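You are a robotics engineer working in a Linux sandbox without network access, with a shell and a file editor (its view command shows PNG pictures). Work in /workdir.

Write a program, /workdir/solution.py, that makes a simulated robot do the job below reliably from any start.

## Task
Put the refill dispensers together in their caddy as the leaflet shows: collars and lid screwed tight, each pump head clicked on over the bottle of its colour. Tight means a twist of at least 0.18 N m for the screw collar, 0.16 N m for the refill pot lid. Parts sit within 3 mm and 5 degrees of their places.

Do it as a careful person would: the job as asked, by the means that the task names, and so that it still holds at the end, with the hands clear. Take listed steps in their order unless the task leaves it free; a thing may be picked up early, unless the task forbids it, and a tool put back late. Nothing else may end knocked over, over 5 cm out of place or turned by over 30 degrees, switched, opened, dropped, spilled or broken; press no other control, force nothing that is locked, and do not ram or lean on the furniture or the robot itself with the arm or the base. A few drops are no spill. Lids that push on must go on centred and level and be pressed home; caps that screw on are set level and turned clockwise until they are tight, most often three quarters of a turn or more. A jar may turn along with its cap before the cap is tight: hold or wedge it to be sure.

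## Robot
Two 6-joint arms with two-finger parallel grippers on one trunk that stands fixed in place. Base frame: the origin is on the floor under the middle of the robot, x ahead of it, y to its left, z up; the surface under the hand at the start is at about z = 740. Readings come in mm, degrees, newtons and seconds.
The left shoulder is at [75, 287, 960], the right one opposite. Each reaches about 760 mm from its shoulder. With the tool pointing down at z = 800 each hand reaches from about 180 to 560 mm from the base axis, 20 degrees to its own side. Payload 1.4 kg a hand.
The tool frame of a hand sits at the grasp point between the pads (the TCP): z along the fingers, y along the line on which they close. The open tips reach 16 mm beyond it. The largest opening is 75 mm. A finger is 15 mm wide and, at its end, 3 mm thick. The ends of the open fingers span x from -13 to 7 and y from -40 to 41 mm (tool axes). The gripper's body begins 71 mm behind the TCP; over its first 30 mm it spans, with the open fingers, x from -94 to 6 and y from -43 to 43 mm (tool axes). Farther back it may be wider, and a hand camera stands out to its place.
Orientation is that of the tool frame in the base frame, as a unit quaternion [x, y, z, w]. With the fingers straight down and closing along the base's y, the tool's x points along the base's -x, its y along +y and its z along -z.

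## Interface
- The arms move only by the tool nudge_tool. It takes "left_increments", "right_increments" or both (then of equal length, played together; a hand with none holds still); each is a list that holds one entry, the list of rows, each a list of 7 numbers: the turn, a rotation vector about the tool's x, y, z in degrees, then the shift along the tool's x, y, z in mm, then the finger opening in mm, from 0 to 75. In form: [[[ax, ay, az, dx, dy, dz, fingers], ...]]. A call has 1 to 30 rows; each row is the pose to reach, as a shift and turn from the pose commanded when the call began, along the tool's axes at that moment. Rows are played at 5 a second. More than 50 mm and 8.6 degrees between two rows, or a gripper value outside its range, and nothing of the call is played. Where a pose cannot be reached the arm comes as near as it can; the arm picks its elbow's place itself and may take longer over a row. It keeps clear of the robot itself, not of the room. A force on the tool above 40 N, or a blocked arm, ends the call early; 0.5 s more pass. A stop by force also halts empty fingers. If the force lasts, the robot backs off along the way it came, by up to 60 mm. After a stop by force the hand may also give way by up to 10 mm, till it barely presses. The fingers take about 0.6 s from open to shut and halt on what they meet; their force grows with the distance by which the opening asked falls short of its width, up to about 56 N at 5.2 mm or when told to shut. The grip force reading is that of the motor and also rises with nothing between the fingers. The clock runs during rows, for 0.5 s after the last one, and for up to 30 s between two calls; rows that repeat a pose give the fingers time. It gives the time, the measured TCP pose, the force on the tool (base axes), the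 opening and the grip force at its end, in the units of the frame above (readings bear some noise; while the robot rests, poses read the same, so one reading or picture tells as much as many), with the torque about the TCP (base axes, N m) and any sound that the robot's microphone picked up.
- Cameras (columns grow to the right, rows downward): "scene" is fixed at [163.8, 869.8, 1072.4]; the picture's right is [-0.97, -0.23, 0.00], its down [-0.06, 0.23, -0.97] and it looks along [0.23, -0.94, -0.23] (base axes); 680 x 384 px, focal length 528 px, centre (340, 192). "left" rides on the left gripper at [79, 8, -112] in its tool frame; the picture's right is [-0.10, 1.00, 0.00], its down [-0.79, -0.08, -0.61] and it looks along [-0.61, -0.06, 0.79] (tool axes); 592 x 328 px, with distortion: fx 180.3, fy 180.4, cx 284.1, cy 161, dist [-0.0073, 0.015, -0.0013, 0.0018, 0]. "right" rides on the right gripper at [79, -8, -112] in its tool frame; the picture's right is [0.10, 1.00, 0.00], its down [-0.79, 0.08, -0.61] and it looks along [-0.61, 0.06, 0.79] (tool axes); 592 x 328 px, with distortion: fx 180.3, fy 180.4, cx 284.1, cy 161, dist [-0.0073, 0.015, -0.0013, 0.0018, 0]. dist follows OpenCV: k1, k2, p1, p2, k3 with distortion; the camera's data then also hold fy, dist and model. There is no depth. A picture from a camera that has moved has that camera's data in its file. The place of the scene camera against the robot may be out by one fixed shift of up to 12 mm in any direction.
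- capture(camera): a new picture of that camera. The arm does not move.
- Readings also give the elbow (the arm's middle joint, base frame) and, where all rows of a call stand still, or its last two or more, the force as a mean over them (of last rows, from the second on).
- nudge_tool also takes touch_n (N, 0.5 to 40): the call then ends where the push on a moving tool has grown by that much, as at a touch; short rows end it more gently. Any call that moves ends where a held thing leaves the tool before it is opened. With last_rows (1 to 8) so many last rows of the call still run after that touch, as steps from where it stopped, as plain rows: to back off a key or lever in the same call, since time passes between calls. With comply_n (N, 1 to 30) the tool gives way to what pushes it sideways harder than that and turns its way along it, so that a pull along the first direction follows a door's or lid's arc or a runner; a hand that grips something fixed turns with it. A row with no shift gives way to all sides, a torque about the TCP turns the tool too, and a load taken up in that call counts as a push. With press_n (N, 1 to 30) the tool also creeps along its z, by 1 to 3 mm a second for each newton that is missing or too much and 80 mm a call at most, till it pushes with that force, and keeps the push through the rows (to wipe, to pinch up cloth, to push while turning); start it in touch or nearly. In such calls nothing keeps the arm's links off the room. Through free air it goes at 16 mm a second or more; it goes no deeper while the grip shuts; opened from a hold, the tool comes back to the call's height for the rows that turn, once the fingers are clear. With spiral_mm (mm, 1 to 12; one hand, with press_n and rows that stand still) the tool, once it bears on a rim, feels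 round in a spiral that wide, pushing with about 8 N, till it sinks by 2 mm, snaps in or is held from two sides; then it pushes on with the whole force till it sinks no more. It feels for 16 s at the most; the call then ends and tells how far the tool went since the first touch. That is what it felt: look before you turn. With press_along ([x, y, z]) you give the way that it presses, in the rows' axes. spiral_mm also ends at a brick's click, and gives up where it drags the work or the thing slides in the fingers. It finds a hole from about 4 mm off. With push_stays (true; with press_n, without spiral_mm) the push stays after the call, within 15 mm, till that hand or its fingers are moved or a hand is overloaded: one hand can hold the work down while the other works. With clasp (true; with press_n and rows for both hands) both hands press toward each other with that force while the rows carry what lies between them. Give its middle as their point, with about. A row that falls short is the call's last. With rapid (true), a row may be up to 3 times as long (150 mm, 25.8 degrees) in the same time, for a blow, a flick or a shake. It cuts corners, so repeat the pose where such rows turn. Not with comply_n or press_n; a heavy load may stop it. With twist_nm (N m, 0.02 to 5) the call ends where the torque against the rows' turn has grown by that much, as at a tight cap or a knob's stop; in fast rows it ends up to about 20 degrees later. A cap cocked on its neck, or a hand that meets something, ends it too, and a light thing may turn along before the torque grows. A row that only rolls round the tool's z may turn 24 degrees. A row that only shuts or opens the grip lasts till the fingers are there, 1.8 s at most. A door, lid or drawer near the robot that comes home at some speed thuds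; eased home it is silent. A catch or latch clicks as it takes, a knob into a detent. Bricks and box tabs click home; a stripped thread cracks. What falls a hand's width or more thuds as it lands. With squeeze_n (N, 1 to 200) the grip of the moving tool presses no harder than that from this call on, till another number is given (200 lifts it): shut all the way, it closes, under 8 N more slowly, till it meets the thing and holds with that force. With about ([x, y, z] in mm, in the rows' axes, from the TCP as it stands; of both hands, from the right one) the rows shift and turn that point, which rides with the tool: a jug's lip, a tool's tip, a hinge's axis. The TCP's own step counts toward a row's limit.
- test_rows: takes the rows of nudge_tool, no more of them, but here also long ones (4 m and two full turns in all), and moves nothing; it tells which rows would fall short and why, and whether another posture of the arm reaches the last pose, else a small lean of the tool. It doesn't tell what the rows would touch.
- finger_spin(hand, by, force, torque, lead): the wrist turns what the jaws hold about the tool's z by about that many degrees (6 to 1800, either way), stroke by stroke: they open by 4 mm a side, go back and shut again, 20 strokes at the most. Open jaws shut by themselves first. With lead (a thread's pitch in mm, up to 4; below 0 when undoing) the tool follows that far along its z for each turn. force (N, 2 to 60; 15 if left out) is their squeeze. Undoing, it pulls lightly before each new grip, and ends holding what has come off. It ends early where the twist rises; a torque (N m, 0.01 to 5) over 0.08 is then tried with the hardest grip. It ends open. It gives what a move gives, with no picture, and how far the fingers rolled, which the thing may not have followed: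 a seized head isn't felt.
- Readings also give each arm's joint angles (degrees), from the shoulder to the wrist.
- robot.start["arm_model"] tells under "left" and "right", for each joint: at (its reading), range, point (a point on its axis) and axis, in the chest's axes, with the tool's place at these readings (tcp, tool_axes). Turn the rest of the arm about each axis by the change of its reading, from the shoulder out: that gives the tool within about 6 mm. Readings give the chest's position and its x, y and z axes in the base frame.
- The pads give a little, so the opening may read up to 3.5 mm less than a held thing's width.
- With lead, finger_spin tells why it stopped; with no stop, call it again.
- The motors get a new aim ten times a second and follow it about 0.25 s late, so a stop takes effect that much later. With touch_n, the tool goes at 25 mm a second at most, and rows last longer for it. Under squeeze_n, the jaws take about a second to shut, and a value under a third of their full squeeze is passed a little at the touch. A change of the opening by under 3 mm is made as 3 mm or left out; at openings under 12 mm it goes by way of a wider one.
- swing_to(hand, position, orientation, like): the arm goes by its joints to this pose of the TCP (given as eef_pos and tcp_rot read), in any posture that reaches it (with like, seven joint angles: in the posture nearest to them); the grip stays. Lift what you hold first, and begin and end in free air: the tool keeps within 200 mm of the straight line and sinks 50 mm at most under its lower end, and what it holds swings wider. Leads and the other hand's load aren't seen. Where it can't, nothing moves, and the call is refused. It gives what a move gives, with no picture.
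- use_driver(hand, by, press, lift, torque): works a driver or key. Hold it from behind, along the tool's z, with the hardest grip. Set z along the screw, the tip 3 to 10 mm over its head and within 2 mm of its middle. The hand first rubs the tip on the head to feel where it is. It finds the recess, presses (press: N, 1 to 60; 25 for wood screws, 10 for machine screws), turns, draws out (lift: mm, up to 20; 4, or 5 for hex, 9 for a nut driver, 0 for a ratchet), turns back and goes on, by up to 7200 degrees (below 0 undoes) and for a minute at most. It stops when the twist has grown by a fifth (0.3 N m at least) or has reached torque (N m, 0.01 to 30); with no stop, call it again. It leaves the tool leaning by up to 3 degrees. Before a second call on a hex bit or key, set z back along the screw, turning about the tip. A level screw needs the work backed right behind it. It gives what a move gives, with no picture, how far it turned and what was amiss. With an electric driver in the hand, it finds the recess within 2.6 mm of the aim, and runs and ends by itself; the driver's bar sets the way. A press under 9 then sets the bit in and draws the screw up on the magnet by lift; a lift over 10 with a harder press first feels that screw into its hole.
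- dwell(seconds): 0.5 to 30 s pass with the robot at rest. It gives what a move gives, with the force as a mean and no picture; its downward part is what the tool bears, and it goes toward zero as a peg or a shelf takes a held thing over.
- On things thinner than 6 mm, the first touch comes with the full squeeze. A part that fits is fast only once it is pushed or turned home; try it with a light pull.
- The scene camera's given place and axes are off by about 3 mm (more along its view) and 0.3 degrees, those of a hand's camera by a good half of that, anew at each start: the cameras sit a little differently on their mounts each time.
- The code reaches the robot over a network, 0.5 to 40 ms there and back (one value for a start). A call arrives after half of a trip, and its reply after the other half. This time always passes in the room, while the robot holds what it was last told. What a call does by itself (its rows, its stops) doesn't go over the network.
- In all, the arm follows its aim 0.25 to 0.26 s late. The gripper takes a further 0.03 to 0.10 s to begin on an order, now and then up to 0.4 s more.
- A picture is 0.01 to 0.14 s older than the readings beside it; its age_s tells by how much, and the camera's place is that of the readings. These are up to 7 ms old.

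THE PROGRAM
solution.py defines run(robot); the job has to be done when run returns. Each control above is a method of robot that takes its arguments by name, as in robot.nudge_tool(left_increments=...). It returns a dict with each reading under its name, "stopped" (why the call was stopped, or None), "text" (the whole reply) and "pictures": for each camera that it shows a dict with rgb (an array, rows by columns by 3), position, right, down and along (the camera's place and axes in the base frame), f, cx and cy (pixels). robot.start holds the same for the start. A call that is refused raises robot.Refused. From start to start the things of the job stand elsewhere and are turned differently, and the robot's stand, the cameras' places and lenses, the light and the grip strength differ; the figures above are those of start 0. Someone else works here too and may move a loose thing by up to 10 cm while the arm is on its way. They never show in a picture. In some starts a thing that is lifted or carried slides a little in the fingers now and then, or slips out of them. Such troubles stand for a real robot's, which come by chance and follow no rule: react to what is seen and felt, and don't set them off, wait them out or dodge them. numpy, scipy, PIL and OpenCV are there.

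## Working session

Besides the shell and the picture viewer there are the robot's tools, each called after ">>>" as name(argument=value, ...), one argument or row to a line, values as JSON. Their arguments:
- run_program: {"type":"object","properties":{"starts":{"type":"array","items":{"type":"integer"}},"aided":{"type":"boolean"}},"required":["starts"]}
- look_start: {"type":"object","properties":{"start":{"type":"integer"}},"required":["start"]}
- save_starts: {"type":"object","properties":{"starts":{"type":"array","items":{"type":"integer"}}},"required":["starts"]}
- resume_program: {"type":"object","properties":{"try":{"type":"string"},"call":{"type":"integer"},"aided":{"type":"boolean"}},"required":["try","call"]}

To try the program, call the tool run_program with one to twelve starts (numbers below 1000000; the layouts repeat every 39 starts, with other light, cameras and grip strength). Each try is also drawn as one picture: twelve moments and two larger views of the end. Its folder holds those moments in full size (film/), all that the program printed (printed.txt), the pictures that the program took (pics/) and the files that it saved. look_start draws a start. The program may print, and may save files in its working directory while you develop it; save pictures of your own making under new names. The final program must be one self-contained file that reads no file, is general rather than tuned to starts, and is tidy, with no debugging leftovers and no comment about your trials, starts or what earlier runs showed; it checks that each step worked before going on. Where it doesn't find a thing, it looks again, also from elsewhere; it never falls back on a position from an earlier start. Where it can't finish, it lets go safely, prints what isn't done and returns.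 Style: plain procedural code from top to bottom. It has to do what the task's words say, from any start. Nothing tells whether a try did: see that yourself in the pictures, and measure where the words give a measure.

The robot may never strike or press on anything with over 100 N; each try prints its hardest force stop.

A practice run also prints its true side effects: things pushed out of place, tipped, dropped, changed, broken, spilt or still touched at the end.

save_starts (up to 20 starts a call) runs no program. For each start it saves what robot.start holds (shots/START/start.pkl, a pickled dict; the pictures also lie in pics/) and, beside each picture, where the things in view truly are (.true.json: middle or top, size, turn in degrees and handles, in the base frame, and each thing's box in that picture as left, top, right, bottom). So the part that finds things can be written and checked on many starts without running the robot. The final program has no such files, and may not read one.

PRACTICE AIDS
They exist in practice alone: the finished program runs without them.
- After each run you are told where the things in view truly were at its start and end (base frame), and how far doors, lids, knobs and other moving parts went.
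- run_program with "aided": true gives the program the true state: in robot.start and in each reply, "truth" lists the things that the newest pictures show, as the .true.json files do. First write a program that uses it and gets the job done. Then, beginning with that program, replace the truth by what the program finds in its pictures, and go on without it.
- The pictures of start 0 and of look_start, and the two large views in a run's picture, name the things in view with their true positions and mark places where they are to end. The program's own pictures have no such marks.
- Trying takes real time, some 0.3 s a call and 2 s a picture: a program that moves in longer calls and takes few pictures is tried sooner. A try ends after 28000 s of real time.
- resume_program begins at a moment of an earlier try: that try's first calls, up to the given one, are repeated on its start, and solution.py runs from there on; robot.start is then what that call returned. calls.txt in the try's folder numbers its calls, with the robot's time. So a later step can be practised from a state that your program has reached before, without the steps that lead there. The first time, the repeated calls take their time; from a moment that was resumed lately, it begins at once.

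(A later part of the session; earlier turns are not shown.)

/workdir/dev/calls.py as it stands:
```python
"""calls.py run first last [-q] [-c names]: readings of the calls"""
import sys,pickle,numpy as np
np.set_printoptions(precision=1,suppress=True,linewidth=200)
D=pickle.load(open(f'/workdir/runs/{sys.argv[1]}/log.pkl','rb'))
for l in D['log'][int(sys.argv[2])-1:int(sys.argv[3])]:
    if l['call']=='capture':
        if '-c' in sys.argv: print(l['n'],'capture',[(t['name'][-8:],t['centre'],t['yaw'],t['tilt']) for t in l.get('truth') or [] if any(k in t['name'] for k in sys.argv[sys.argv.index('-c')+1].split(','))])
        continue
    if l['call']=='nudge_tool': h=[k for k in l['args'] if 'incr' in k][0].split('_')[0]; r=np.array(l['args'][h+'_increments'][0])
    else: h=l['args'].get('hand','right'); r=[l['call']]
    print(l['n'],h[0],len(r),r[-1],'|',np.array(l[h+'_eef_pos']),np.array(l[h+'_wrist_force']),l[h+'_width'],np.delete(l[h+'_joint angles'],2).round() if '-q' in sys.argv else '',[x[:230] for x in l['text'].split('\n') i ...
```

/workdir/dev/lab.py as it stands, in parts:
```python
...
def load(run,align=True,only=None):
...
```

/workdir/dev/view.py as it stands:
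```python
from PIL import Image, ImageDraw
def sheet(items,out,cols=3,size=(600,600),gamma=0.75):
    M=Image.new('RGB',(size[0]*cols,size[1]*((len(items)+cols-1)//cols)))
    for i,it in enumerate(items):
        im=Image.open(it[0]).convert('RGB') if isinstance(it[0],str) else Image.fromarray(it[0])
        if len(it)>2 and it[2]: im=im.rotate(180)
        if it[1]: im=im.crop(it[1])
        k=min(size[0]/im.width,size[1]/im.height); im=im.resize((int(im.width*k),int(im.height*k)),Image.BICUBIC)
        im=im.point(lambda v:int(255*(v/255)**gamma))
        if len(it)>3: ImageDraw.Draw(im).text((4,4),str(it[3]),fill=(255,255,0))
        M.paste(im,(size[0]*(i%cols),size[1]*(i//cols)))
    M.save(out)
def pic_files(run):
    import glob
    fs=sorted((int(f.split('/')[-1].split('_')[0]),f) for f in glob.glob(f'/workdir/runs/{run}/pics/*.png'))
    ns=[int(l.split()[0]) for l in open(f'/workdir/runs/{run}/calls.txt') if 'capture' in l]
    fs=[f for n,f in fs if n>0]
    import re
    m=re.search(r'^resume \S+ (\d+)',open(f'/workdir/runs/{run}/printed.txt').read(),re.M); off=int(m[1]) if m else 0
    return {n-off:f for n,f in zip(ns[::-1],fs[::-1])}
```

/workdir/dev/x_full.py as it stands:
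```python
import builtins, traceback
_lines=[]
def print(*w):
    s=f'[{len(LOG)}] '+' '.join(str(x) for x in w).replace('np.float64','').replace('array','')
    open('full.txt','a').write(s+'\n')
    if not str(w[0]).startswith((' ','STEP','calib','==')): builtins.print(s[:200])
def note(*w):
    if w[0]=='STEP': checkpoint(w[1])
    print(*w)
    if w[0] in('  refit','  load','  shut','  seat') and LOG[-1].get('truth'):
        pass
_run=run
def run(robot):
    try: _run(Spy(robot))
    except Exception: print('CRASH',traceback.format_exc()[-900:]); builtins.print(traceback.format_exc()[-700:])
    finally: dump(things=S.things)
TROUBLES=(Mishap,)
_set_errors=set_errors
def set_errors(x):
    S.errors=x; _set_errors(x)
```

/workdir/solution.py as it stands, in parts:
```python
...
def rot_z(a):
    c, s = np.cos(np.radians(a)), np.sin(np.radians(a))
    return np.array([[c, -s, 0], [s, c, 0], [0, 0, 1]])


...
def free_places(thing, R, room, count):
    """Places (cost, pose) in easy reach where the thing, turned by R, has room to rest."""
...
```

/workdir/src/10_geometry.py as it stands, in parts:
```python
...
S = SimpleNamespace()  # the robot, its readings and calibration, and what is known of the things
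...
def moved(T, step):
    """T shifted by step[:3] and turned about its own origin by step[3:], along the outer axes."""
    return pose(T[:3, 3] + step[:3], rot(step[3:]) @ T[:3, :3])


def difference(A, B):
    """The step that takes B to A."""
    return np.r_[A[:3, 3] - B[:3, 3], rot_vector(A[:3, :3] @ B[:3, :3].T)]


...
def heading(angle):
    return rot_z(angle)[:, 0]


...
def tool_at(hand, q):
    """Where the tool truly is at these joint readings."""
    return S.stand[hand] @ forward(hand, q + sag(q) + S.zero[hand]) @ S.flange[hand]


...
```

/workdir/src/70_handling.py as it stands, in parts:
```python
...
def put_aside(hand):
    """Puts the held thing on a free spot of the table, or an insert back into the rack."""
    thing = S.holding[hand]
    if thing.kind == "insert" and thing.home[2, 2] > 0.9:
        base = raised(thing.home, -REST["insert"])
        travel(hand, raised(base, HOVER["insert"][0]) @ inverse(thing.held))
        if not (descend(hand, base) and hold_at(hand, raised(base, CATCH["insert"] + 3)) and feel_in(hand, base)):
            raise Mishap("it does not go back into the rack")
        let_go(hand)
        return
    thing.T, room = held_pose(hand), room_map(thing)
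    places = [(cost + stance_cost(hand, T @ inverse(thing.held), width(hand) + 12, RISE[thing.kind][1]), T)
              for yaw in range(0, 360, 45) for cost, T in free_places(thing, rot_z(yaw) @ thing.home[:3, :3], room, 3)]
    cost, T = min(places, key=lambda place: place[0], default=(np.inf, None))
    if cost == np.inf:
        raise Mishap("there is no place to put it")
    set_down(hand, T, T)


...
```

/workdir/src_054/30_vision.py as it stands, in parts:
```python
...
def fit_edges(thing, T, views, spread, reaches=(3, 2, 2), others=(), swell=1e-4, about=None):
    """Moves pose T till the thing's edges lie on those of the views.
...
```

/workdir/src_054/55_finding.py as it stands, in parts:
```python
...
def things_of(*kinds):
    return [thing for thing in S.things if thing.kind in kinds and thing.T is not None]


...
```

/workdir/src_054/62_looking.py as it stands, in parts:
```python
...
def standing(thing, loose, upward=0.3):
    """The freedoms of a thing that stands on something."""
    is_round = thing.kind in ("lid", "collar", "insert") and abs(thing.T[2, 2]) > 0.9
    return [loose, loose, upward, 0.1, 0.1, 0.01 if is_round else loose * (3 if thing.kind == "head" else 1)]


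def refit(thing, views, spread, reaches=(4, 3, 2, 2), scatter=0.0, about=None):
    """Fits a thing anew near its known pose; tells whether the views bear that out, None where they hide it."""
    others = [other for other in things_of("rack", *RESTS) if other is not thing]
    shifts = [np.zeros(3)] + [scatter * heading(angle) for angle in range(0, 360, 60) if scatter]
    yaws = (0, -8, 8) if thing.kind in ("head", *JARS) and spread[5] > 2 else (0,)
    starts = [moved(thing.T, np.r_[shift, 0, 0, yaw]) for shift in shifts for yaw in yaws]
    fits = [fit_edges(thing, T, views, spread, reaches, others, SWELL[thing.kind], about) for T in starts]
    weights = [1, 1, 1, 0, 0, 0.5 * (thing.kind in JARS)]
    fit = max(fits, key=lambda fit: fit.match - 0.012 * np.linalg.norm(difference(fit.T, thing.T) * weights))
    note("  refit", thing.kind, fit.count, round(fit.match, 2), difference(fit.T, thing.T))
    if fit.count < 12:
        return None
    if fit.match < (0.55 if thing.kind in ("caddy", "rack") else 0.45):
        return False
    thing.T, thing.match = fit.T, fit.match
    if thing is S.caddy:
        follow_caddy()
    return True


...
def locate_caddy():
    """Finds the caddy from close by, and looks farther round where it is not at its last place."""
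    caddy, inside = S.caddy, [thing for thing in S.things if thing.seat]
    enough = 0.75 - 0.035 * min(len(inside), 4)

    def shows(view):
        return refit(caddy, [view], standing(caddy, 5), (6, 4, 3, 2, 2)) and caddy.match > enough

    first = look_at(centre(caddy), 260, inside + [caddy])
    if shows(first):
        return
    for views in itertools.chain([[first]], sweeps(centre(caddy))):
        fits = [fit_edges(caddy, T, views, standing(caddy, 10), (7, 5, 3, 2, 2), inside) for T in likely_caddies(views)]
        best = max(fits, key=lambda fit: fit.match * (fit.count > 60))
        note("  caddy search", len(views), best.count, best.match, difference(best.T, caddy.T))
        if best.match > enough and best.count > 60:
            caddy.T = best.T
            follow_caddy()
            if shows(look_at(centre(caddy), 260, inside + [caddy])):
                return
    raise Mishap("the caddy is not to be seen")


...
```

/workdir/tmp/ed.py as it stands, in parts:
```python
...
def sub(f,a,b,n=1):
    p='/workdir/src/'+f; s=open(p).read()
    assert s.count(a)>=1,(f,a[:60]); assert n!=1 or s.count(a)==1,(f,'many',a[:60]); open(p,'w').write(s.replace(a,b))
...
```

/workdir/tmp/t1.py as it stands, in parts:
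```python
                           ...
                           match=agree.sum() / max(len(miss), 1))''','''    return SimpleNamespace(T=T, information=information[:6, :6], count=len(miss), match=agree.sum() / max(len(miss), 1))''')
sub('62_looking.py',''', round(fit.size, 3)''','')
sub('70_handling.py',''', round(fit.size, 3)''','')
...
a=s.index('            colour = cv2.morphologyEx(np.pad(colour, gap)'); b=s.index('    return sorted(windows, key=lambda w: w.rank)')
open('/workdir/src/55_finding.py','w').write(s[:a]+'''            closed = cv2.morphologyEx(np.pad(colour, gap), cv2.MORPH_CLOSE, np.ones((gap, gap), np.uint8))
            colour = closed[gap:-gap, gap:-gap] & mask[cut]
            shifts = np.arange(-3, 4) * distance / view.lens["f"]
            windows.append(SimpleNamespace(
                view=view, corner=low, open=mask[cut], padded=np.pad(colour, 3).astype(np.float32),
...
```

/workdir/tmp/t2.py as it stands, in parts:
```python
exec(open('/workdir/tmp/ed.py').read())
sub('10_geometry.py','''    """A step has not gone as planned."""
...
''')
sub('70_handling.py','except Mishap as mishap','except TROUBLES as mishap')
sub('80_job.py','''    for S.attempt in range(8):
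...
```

```bash
cd /workdir; sed -n '/STEP the lid/,$p' runs/051_start79/full.txt | cut -c1-190 | head -32; echo; sed -n '/STEP the lid/,$p' runs/051_start85/full.txt | cut -c1-230 | head -50; python3 dev/calls.py 051_start85 944 952 | cut -c1-170
```

```text
[737] STEP the lid on the pot
[740]   find lid gold [(0.87, 0.87, [434.0, 294.0], 0), (0.41, 0.87, [433.0, 294.0], 180)]
[740]  plan lid gold [433.66 293.58 756.  ] 0 -5 177 24 [((1.3), 'left', (0, (0.0), 0), (315, (0.0), 0), ([314.26, 113.48, 799.59]), 1)]
[742]   refit lid 53 0.86 -0.002 [-0.83  0.29 -0.    0.01 -0.    0.  ]
[742]   refit lid 53 0.87 -0.001 [-0.01  0.   -0.    0.01 -0.    0.  ]
[744]   refit lid 53 0.6 0.001 [0.31 0.11 0.   0.   0.   0.  ]
[744]   refit lid 106 0.72 -0.003 [-0.17  0.03  0.04  0.01 -0.    0.  ]
[750]   refit lid 28 0.72 -0.003 [ 0.94 -0.45  0.06 -0.    0.    0.  ]
[750]   shut 42.6 [ 1.4  -0.37 -0.25  0.04  0.11 -0.12]
[752]   load lid 28 0.87 -0.006 [-0.02 -0.15 -0.   -0.01  0.    0.  ] 42.6
[754]   refit caddy 262 0.58 0.002 [ 1.   -0.07  0.14 -0.03  0.01 -0.21]
[756]   load lid 28 0.92 -0.008 [-0.15  0.02 -0.06 -0.01  0.02 -0.  ] 42.6
[756]   refit caddy 199 0.58 -0.001 [ 0.96  0.95 -0.13 -0.03 -0.04  0.34]
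[756]   refit pot 58 0.54 0.007 [ 0.51  0.83  0.05 -0.02 -0.   -0.49]
[760]   load lid 28 0.84 -0.01 [-0.08  0.03 -0.02 -0.01  0.01 -0.  ] 42.6
[760]   refit caddy 188 0.53 0.0 [-0.99 -1.36  0.05 -0.01 -0.04 -0.21]
[760]   refit pot 58 0.56 -0.014 [-0.67  0.18 -0.05  0.   -0.01  0.48]
[760] the lid on the pot: the caddy is not where it was
[764]   load lid 28 0.89 -0.006 [ 0.02 -0.11  0.02 -0.   -0.    0.  ] 42.6
[770]   refit caddy 279 0.72 0.002 [-1.83 -1.08  0.14 -0.    0.01 -0.26]
[772]   find lid gold [(0.88, 0.87, [437.0, 253.0], 0), (0.4, 0.87, [438.0, 251.0], 180)]
[772]  plan lid gold [436.83 252.5  756.  ] 0 -1 179 24 [((1.4), 'left', (0, (-7.5), 0), (300, (-7.5), 0), ([314.58, 113.33, 799.65]), 0)]
[774]   refit lid 52 0.88 -0.0 [-2.02  0.27 -0.    0.   -0.    0.  ]
[774]   refit lid 52 0.9 0.0 [-0.01  0.01  0.    0.   -0.    0.  ]
[776]   refit lid 52 0.72 -0.001 [ 0.31 -0.33 -0.    0.01 -0.    0.  ]
[776]   refit lid 104 0.77 -0.002 [-0.15  0.14  0.03  0.01 -0.01  0.  ]
[782]   refit lid 24 0.75 0.003 [ 1.57 -0.43  0.01  0.   -0.   -0.  ]
[782]   shut 42.6 [ 2.59 -0.39 -0.18 -0.01  0.5  -0.19]
[784]   load lid 24 0.92 -0.01 [-0.1   0.02 -0.05  0.    0.02 -0.  ] 42.6
[786]   refit caddy 297 0.57 -0.001 [-0.03  0.42 -0.05  0.04  0.05  0.33]
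[788]   load lid 24 0.83 -0.011 [-0.17  0.01 -0.07 -0.01  0.02 -0.01] 42.6
[788]   refit caddy 216 0.63 -0.004 [ 1.27  0.3  -0.38  0.07 -0.04  0.13]

[939] STEP the lid on the pot
[941]   find lid gold [(0.86, 0.96, [331.0, 142.0], 0), (0.46, 0.96, [331.0, 139.0], 180)]
[941]  plan lid gold [330.69 141.88 748.  ] 0 -18 179 25 [((1.4), 'left', (345, (0.0), 0), (315, (0.0), 0), ([313.  ,  46.11, 797.65]), 0)]
[944]   refit lid 53 0.94 0.038 [ 0.59 -7.18  0.06  0.01 -0.01 -0.  ]
[944]   refit lid 53 0.94 0.037 [-0.02  0.01  0.05  0.01 -0.01 -0.  ]
[946]   refit lid 53 0.8 0.051 [0.62 0.04 0.09 0.   0.   0.  ]
[946]   refit lid 106 0.85 0.042 [-0.46  0.03  0.2   0.   -0.01 -0.  ]
[950] the lid on the pot: something is in the way
[954]   refit caddy 276 0.87 -0.003 [-0.17 -2.13 -0.24 -0.01  0.02 -0.22]
[956]   find lid gold [(0.91, 0.94, [332.0, 134.0], 0), (0.57, 0.94, [332.0, 134.0], 180)]
[956]  plan lid gold [332.21 134.09 748.  ] 0 -7 183 26 [((1.4), 'left', (0, (0.0), 0), (315, (0.0), 0), ([313.2 ,  43.99, 797.4 ]), 0)]
[958]   refit lid 51 0.91 0.043 [-0.79  2.03  0.05  0.01 -0.    0.  ]
[958]   refit lid 51 0.87 0.041 [-0.03  0.14  0.05  0.01 -0.    0.  ]
[960]   refit lid 53 0.88 0.047 [ 0.47  0.09  0.08  0.   -0.    0.  ]
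[960]   refit lid 104 0.9 0.045 [-0.34 -0.09  0.2   0.02 -0.01  0.  ]
[965] the lid on the pot: something is in the way
[969]   refit caddy 370 0.91 -0.0 [ 0.81  0.07 -0.04  0.04 -0.06  0.11]
[971]   find lid gold [(0.91, 0.94, [333.0, 134.0], 0), (0.53, 0.94, [332.0, 134.0], 180)]
[971]  plan lid gold [332.65 134.23 748.  ] 0 10 182 26 [((1.5), 'left', (0, (0.0), 0), (315, (0.0), 0), ([313.77,  44.02, 797.42]), 0)]
[973]   refit lid 51 0.92 0.047 [-0.83  2.74  0.06  0.01  0.    0.  ]
[973]   refit lid 52 0.91 0.032 [-0.26  0.7   0.04 -0.01 -0.   -0.  ]
[975]   refit lid 53 0.79 0.048 [ 0.91 -0.55  0.08 -0.01 -0.   -0.  ]
[975]   refit lid 104 0.88 0.047 [-0.38 -0.18  0.2   0.01 -0.01  0.  ]
[979] the lid on the pot: something is in the way
[983]   refit caddy 347 0.89 -0.001 [-0.28 -0.62 -0.09  0.07 -0.01 -0.04]
[985]   find lid gold [(0.89, 0.93, [330.0, 135.0], 0), (0.45, 0.93, [331.0, 136.0], 180)]
[985]  plan lid gold [330.19 135.03 748.  ] 0 18 181 26 [((1.5), 'left', (330, (-15.0), 0), (300, (-15.0), 0), ([313.53,  43.33, 797.44]), 0)]
[987]   refit lid 49 0.8 0.051 [-1.62  1.91  0.06 -0.    0.    0.  ]
[987]   refit lid 50 0.79 0.05 [-0.   -0.    0.06 -0.    0.    0.  ]
[989]   refit lid 53 0.85 0.055 [ 0.58 -0.5   0.08 -0.   -0.01 -0.  ]
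[989]   refit lid 101 0.82 0.052 [-0.25  0.2   0.14 -0.01 -0.01 -0.  ]
[996]   refit lid 27 0.8 0.036 [ 0.56  0.68  0.11 -0.   -0.01  0.  ]
[996]   shut 42.9 [ 1.6   0.74  7.36  0.13  0.58 -0.04]
[998]   load lid 27 0.96 0.039 [ 0.16  0.12  0.04 -0.   -0.08 -0.01] 42.9
[1000]   refit caddy 205 0.8 -0.001 [-0.45  1.63 -0.1  -0.05 -0.02  0.18]
[1002]   load lid 27 0.85 0.048 [ 0.18  0.01  0.06  0.02 -0.06 -0.01] 42.9
[1002]   refit caddy 162 0.74 -0.001 [ 1.51  0.49 -0.12  0.02  0.02 -0.1 ]
[1002]   refit pot 13 1.0 0.006 [-0.39 -0.26  0.    0.   -0.    0.07]
[1004]   load lid 27 0.85 0.037 [ 0.04  0.3   0.06  0.01 -0.05 -0.02] 42.9
[1004]   refit caddy 145 0.77 -0.001 [-0.65 -0.25 -0.12 -0.03 -0.02 -0.07]
[1004]   refit pot 12 1.0 0.006 [-0.32 -0.6   0.    0.01 -0.    0.18]
[1006]   hover [ 0.08  0.2  58.27  0.14  0.17 -0.1 ]
[1008]   touch [ 1.22  2.41 50.61  0.67 -0.42 -0.18]
[1009]   wiggle [ 2.08  2.38 49.96  0.76 -0.48 -0.29]
[1013]   refit caddy 156 0.75 0.0 [-0.64 -0.16  0.01 -0.04  0.05  0.03]
[1013]   refit pot 4 0.96 -0.002 [-0.13  0.24 -0.   -0.   -0.   -0.04]
[1013]   refit lid 53 0.84 0.026 [-0.45 -0.54 -1.91  0.69 -0.43 -0.  ]
[1013]   seat True [-0.45 -0.54 -1.91  0.69 -0.43 -0.  ]
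[1013]   strokes right 0 -66 62
[1017]   refit caddy 221 0.74 0.001 [1.06 0.42 0.05 0.06 0.03 0.14]
945 l 7 [ 0.2  0.3  0.1 -6.1 -7.4 34.5 60.4] | [320.2 148.9 772.5] [-0.7  0.7  0.6] 60.3  
947 l 6 [-0.  -0.   0.3 -0.9  0.7 11.5 60.4] | [320.4 148.8 765.7] [-1.3  1.8  5.7] 60.3  
948 l 4 [-0.  -0.3 -0.2 -2.   0.1 -0.8 60.4] | [320.7 148.6 765.7] [-1.4  1.6  5.5] 60.3  
949 l 4 [ 0.1  0.3  0.   1.1 -0.9  3.  60.4] | [320.8 148.4 765.9] [-0.5  1.2  6. ] 60.3  
950 l 4 [ 0.   0.4  0.   3.5 -0.7  1.9 60.4] | [320.6 148.5 765.8] [0.7 0.4 7.9] 60.3  
951 l 3 [ -0.5  -0.6  -0.1  -4.3   3.8 -11.2  60.4] | [321.1 149.3 766. ] [-0.8  0.3  0.8] 60.3  
952 l 9 [  0.   -0.   -0.1   3.7   0.8 -49.6  60.4] | [322.5 149.5 811.2] [-1.  -0.5 -1.7] 60.3  
```

```bash
cd /workdir; export OMP_NUM_THREADS=1 OPENBLAS_NUM_THREADS=1; cat tmp/o.py; rm -f tmp/a.png; python3 tmp/o.py 051_start79:756,760; python3 - <<'E'
import re,glob,numpy as np
for d in sorted(glob.glob('/workdir/runs/05[012]*/full.txt')):
    t=open(d).read()
    if 'STEP the lid' not in t: continue
    m=[float(x) for x in re.findall(r'refit caddy \d+ ([\d.]+)',t[t.index('STEP the lid'):])]
    m2=[float(x) for x in re.findall(r'refit caddy \d+ ([\d.]+)',t[:t.index('STEP the lid')])]
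    print(d.split('/')[-2][9:],min(m),sorted(m2)[:2],end=' | ')
E
```

```text
"""o.py run n,n,.. [kind]: whole pictures with the known things' edges"""
exec(open('/workdir/dev/lab.py').read())
it=[]
for a in sys.argv[1:]:
    run,ns=a.split(':'); D=pickle.load(open(f'/workdir/runs/{run}/log.pkl','rb')); caps=[l['n'] for l in D['log'] if l['call']=='capture']
    ns=[min(caps,key=lambda c:abs(c-int(n))) for n in ns.split(',')]; D,V=load(run,False,ns)
    for v in V:
        S.things=[SimpleNamespace(number=t[0],kind=t[1],colour=t[2],T=t[3] if t[4] is None else tool_at(v.hand,v.q)@t[4],held=t[4],seat=t[5]) for t in v.things if t[3] is not None]
        it.append((overlay(v,[(t,t.T) for t in S.things],2,None,S.things)[:,130:-200],None,False,f'{run[-2:]} {v.n}'))
sheet(it,'/workdir/tmp/a.png',2 if len(it)<5 else 3,(854,656) if len(it)<5 else (640,492),.8)
52 0.59 [0.72, 0.73] | 64 0.79 [0.78, 0.79] | 66 0.66 [0.77, 0.77] | 71 0.67 [0.66, 0.75] | 74 0.64 [0.78, 0.78] | 75 0.65 [0.75, 0.76] | 76 0.78 [0.75, 0.75] | 77 0.81 [0.68, 0.7] | 79 0.53 [0.66, 0.67] | 80 0.73 [0.68, 0.69] | 81 0.55 [0.69, 0.72] | 82 0.76 [0.64, 0.66] | 83 0.64 [0.67, 0.68] | 84 0.65 [0.75, 0.75] | 85 0.74 [0.68, 0.71] | 87 0.51 [0.67, 0.71] | 88 0.61 [0.72, 0.72] | 90 0.55 [0.66, 0.67] | 91 0.73 [0.77, 0.79] | 100 0.69 [0.67, 0.68] | 101 0.75 [0.74, 0.75] | 102 0.84 [0.75, 0.75] | 103 0.67 [0.15, 0.19] | 105 0.77 [0.29, 0.32] | 107 0.37 [0.59, 0.59] | 109 0.64 [0.75, 0.76] | 92 0.6 [0.75, 0.75] | 95 0.74 [0.71, 0.72] | 97 0.65 [0.81, 0.82] | 98 0.68 [0.72, 0.75] | 99 0.71 [0.68, 0.69] | 
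```

View /workdir/tmp/a.png

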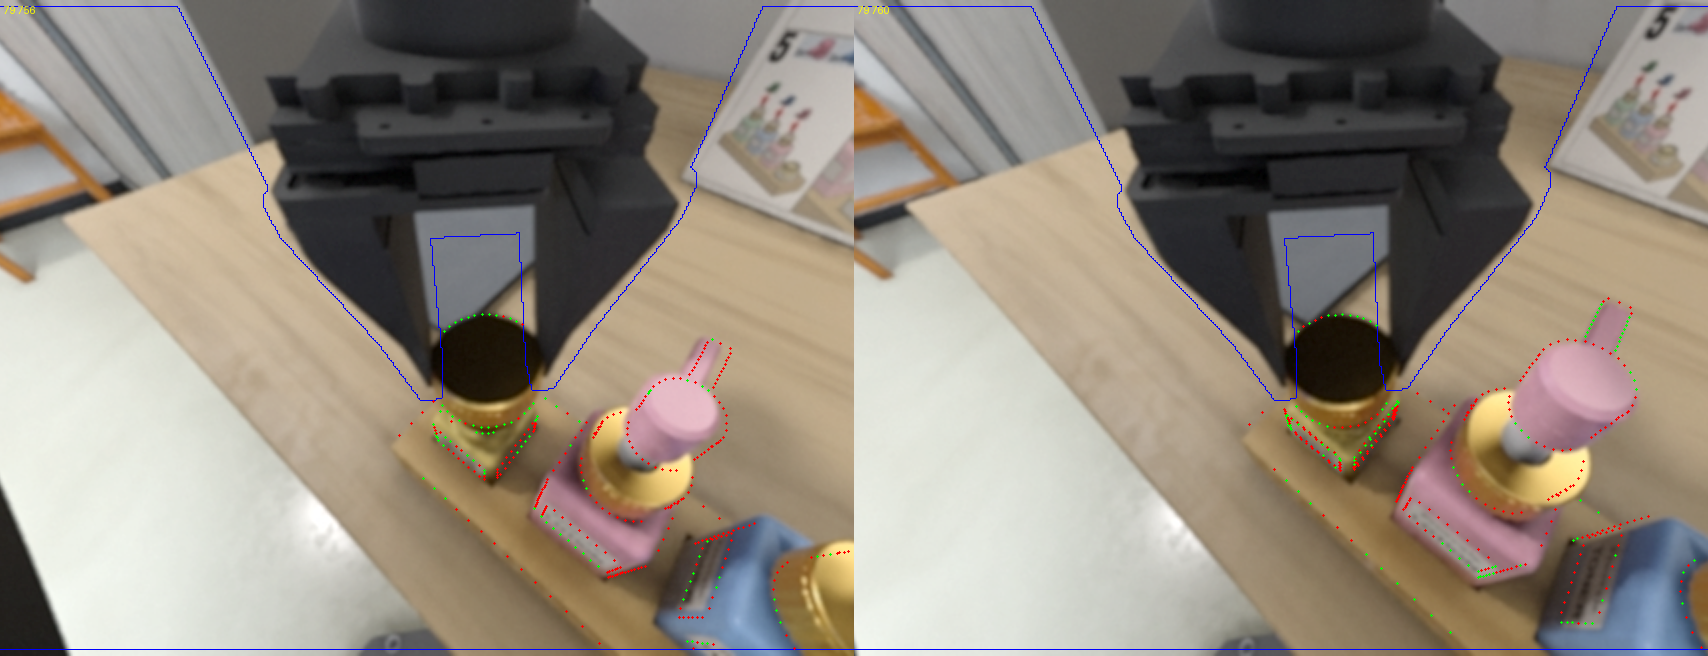

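```bash
cd /workdir; export OMP_NUM_THREADS=1 OPENBLAS_NUM_THREADS=1; sed -n '/STEP the lid/,$p' runs/052_start107/full.txt | grep -n "caddy\|refit pot" | cut -c1-120 | head -12; cat > tmp/nul.py <<'E'
exec(open('/workdir/dev/lab.py').read())
import re
rng=np.random.default_rng(0); res={}
for d in sorted(glob.glob('/workdir/runs/05[12]*')):
    run=d.split('/')[-1]; t=open(d+'/full.txt').read()
    if 'STEP the lid' not in t: continue
    for tag,txt in (('lid',t[t.index('STEP the lid'):]),('collar',t[t.index('STEP a collar on the blue'):t.index('STEP the blue head')])):
        ns=sorted({int(n) for n in re.findall(r'\[(\d+)\]   refit caddy',txt)}); ns=list(rng.choice(ns,3,replace=False))
        D,V=load(run,False,ns)
        for v in V:
            S.things=[SimpleNamespace(number=t[0],kind=t[1],colour=t[2],T=t[3] if t[4] is None else tool_at(v.hand,v.q)@t[4],held=t[4],seat=t[5]) for t in v.things if t[3] is not None]
            c=things_of('caddy')[0]; others=[o for o in S.things if o is not c]
            f=fit_edges(c,c.T,[v],standing(c,4),(6,4,3,2,2),others,.002); res.setdefault((tag,'true'),[]).append(f.match); T0=f.T
            for k in range(4):
                r=rng.uniform(12,100); T=moved(T0,np.r_[r*heading(rng.uniform(0,360)),0,0,rng.uniform(-10,10)])
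                f=fit_edges(c,T,[v],standing(c,4),(6,4,3,2,2),others,.002)
                if f.count>=12 and np.linalg.norm(difference(f.T,T0)[:3])>4: res.setdefault((tag,'null'),[]).append((f.match,f.count))
for k,v in res.items():
    v=np.array(v)
    if k[1]=='true': print(k,len(v),np.sort(v)[:12])
    else: print(k,len(v),np.percentile(v[:,0],[50,90,97]),v[np.argsort(-v[:,0])[:10]].tolist().__repr__()[:0],[(round(a,2),int(b)) for a,b in v[np.argsort(-v[:,0])[:10]].tolist()])
E
python3 tmp/nul.py
```

```text
11:[732]   refit caddy 311 0.72 0.0 [-1.36 -0.8   0.01  0.04  0.04  0.18]
13:[734]   refit caddy 226 0.74 -0.002 [-0.63 -0.23 -0.25 -0.01 -0.02  0.12]
14:[734]   refit pot 48 0.83 0.007 [ 0.3   0.04  0.02 -0.01  0.01  0.54]
16:[736]   refit caddy 202 0.76 -0.002 [-0.01 -0.07 -0.21 -0.05 -0.05  0.12]
17:[736]   refit pot 38 0.89 0.014 [ 0.38 -0.24  0.04  0.   -0.    0.07]
21:[745]   refit caddy 219 0.72 -0.0 [-0.33  0.71 -0.02 -0.02 -0.02 -0.14]
22:[745]   refit pot 30 0.93 0.008 [ 0.14 -0.01  0.02  0.    0.    0.1 ]
26:[749]   refit caddy 238 0.37 -0.005 [ 0.46  0.19 -0.53  0.08  0.03  0.27]
27:[749]   refit pot 30 0.55 -0.003 [-1.12 -1.9   0.01  0.01 -0.   -0.38]
46:[800]   refit caddy 222 0.72 -0.003 [ 2.39  0.64 -0.38  0.1   0.05 -0.22]
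47:[800]   refit pot 29 0.74 -0.001 [ 0.05 -0.52 -0.01  0.   -0.   -0.63]
('lid', 'true') 69 [0.58 0.61 0.62 0.63 0.63 0.63 0.63 0.64 0.64 0.65 0.66 0.67]
('lid', 'null') 275 [0.25 0.35 0.39]  [(0.49, 58), (0.47, 272), (0.45, 51), (0.45, 49), (0.42, 73), (0.41, 218), (0.4, 72), (0.4, 19), (0.4, 228), (0.39, 38)]
('collar', 'true') 69 [0.61 0.65 0.67 0.69 0.69 0.69 0.71 0.71 0.72 0.72 0.73 0.74]
('collar', 'null') 276 [0.26 0.34 0.38]  [(0.46, 335), (0.46, 225), (0.44, 193), (0.42, 364), (0.42, 315), (0.41, 344), (0.4, 356), (0.4, 320), (0.38, 308), (0.38, 311)]
```

```bash
cd /workdir; python3 - <<'E'
import re,glob,numpy as np
v=[]
for d in sorted(glob.glob('/workdir/runs/0[45]*/full.txt')):
    L=open(d).read().split('\n'); step=0
    for i,l in enumerate(L):
        if 'STEP' in l: step+=1
        if step>6 and re.match(r'\[\d+\] [a-z].*: ',l) and not l.split('] ')[1].startswith(('calib','getting')):
            for j in range(i+1,min(i+25,len(L)-1)):
                m=re.search(r'refit caddy (\d+) ([\d.]+)',L[j])
                if m and ('find' in L[j+1] or 'search' in L[j+1] or 'refit caddy' in L[j+1]): v.append((float(m.group(2)),int(m.group(1)),d.split('/')[-2])); break
print(len(v),sorted(v)[:14],np.median([a[0] for a in v]))
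E
grep -c "caddy search" runs/0[45]*/full.txt | grep -v ":0"
```

```text
101 [(0.63, 213, '041_start26'), (0.63, 279, '049_start56'), (0.64, 381, '050_start70'), (0.65, 262, '041_start26'), (0.67, 217, '050_start75'), (0.67, 376, '050_start73'), (0.68, 314, '050_start70'), (0.68, 321, '050_start70'), (0.68, 343, '051_start90'), (0.68, 431, '050_start56'), (0.69, 351, '050_start70'), (0.69, 405, '050_start73'), (0.7, 251, '049_start53'), (0.7, 358, '049_start66')] 0.79
runs/049_start52/full.txt:1
runs/049_start63/full.txt:2
runs/049_start64/full.txt:1
runs/051_start86/full.txt:3
runs/052_start103/full.txt:1
runs/052_start105/full.txt:1
```

```bash
cd /workdir; python3 - <<'E'
import re,glob,numpy as np,collections
seat=collections.defaultdict(list); ref=collections.defaultdict(list); cal=[]; let=[]; fnd=collections.defaultdict(list)
for d in sorted(glob.glob('/workdir/runs/0[45]*/full.txt')):
    run=d.split('/')[-2]
    if run<'041' or run[:3] in('042','043','044','045','046','047','048'): continue
    L=open(d).read().split('\n')
    for i,l in enumerate(L):
        m=re.search(r'refit (\w+) (\d+) ([\d.]+)',l)
        if m and i+1<len(L):
            if 'seat' in L[i+1]: seat[m.group(1)].append((float(m.group(3)),run[2:].replace('_start','/')))
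            elif m.group(1) not in('caddy',) and int(m.group(2))>=12 and not any('hover' in x or 'seat' in x or 'stroke' in x or 'load' in x or 'caddy' in x for x in L[i-1:i]) and 'shut' not in L[i+1]: ref[m.group(1)].append((float(m.group(3)),run[2:].replace('_start','/')))
        if 'calibration' in l: cal.append((min(l.count("'l'"),l.count("'r'")),run))
        m=re.search(r'lettering (\S+) ([\d.]+)',l)
        if m: let.append(round(float(m.group(2)),2))
        m=re.search(r'find (\w+) \w+ \[\(([\d.]+), ([\d.]+)',l)
        if m and i+1<len(L) and 'plan' in L[i+1]: fnd[m.group(1)].append((float(m.group(2)),float(m.group(3))))
for k,v in seat.items(): print('seat',k,len(v),sorted(v)[:7])
for k,v in ref.items(): a=np.array([x[0] for x in v]); print('pick',k,len(v),np.percentile(a,[1,3,10,50]),[x for x in sorted(v) if x[0]>.38][:6])
for k,v in fnd.items(): a=np.array(v); print('find',k,len(v),np.sort(a[:,0])[:4],np.sort(a.sum(1))[:4].round(2))
print('cal',sorted(cal)[:8]); print('lettering',sorted(let))
E
```

```text
seat pot 58 [(0.73, '0/70'), (0.79, '1/26'), (0.79, '2/105'), (0.8, '1/88'), (0.82, '1/79'), (0.82, '2/97'), (0.83, '1/47')]
seat bottle 169 [(0.81, '1/87'), (0.83, '0/70'), (0.85, '0/52'), (0.85, '0/52'), (0.86, '9/51'), (0.87, '1/26'), (0.87, '9/56')]
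seat insert 157 [(0.23, '9/56'), (0.41, '9/56'), (0.42, '9/56'), (0.62, '9/60'), (0.63, '1/86'), (0.65, '0/70'), (0.67, '2/98')]
seat collar 307 [(0.35, '1/86'), (0.35, '1/86'), (0.36, '1/86'), (0.38, '1/86'), (0.41, '1/86'), (0.6, '1/86'), (0.6, '2/100')]
seat head 160 [(0.17, '1/43'), (0.18, '1/43'), (0.41, '1/43'), (0.61, '1/26'), (0.69, '1/26'), (0.7, '2/107'), (0.71, '1/43')]
seat lid 98 [(0.39, '0/75'), (0.53, '0/75'), (0.6, '0/75'), (0.7, '2/103'), (0.72, '1/87'), (0.73, '1/28'), (0.74, '2/97')]
pick pot 297 [0.5772 0.68   0.81   0.92  ] [(0.48, '1/88'), (0.51, '1/88'), (0.58, '1/86'), (0.58, '1/88'), (0.58, '1/88'), (0.58, '2/99')]
pick bottle 720 [0.6519 0.77   0.84   0.93  ] [(0.49, '0/73'), (0.51, '0/71'), (0.52, '0/71'), (0.57, '0/70'), (0.62, '0/71'), (0.62, '1/28')]
pick rack 481 [0.8  0.83 0.89 0.95] [(0.72, '0/77'), (0.75, '2/95'), (0.78, '1/41'), (0.79, '9/56'), (0.8, '0/56'), (0.8, '0/77')]
pick insert 491 [0.51 0.58 0.65 0.8 ] [(0.46, '9/60'), (0.51, '1/40'), (0.51, '1/82'), (0.52, '1/40'), (0.54, '9/56'), (0.56, '1/80')]
pick collar 697 [0.3908 0.4988 0.65   0.87  ] [(0.4, '1/34'), (0.41, '1/90'), (0.43, '1/34'), (0.44, '1/34'), (0.45, '1/34'), (0.45, '1/34')]
pick head 835 [0.62   0.6802 0.794  0.91  ] [(0.41, '1/15'), (0.5, '1/15'), (0.51, '0/66'), (0.53, '1/15'), (0.59, '1/15'), (0.62, '0/66')]
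pick lid 230 [0.6029 0.6587 0.74   0.87  ] [(0.55, '0/71'), (0.55, '2/103'), (0.6, '1/79'), (0.61, '0/71'), (0.64, '0/74'), (0.64, '0/75')]
find pot 77 [0.52 0.53 0.57 0.61] [1.34 1.38 1.4  1.5 ]
find bottle 180 [0.47 0.54 0.56 0.58] [1.14 1.36 1.37 1.37]
find collar 191 [0.5  0.52 0.53 0.54] [1.26 1.31 1.32 1.37]
find head 222 [0.58 0.61 0.64 0.64] [1.19 1.2  1.23 1.33]
find lid 59 [0.47 0.59 0.59 0.73] [1.13 1.38 1.51 1.52]
find insert 18 [0.49 0.53 0.65 0.69] [1.12 1.17 1.18 1.24]
cal [(9, '049_start60'), (9, '050_start70'), (9, '050_start75'), (9, '050_start78'), (9, '052_start109'), (9, '052_start99'), (10, '041_start38'), (10, '041_start46')]
lettering [0.52, 0.6, 0.73, 0.75, 0.75, 0.78, 0.78, 0.79, 0.81, 0.82, 0.83, 0.83, 0.85, 0.85, 0.86, 0.86, 0.87, 0.88, 0.89, 0.9, 0.9, 0.9, 0.91, 0.97, 0.98, 0.99, 1.02, 1.02, 1.2, 1.27, 2.3, 3.38, 4.17, 4.31, 4.58, 4.7, 5.42, 5.42, 5.59, 6.73, 7.2, 7.31, 7.35, 7.79, 7.95, 8.6, 8.66, 8.82, 9.62, 10.45, 12.32, 13.15, 13.24, 13.4, 13.79, 13.99, 15.96, 17.13, 18.06, 18.58]
```

```bash
cd /workdir; cat > tmp/t3.py <<'E'
exec(open('/workdir/tmp/ed.py').read())
sub('62_looking.py','''    if fit.match < (0.55 if thing.kind in ("caddy", "rack") else 0.45):
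''','''    is_plain = thing is S.rack or thing is S.caddy and sum(other.seat is not None for other in others) < 4
    if fit.match < (0.55 if is_plain else 0.45):
''')
sub('62_looking.py','enough = 0.75 - 0.035 * min(len(inside), 4)','enough = 0.75 - 0.03 * min(len(inside), 6)')
sub('70_handling.py','''              for yaw in range(0, 360, 45) for cost, T in free_places(thing, rot_z(yaw) @ thing.home[:3, :3], room, 3)]''','''              for yaw in range(0, 360, 45) for cost, T in free_places(thing, rot_z(yaw) @ thing.home[:3, :3], room, 8)]''')
E
python3 tmp/t3.py; python3 dev/final.py; python3 dev/build.py dev/dbg.py dev/x_full.py; cp -r src src_055; python3 -c "print([78000+k for k in range(5,17)], 78000%39)"
```

```text
2326 lines
attributes never read {'number'}
long lines 0
2414 lines
[78005, 78006, 78007, 78008, 78009, 78010, 78011, 78012, 78013, 78014, 78015, 78016] 0
```

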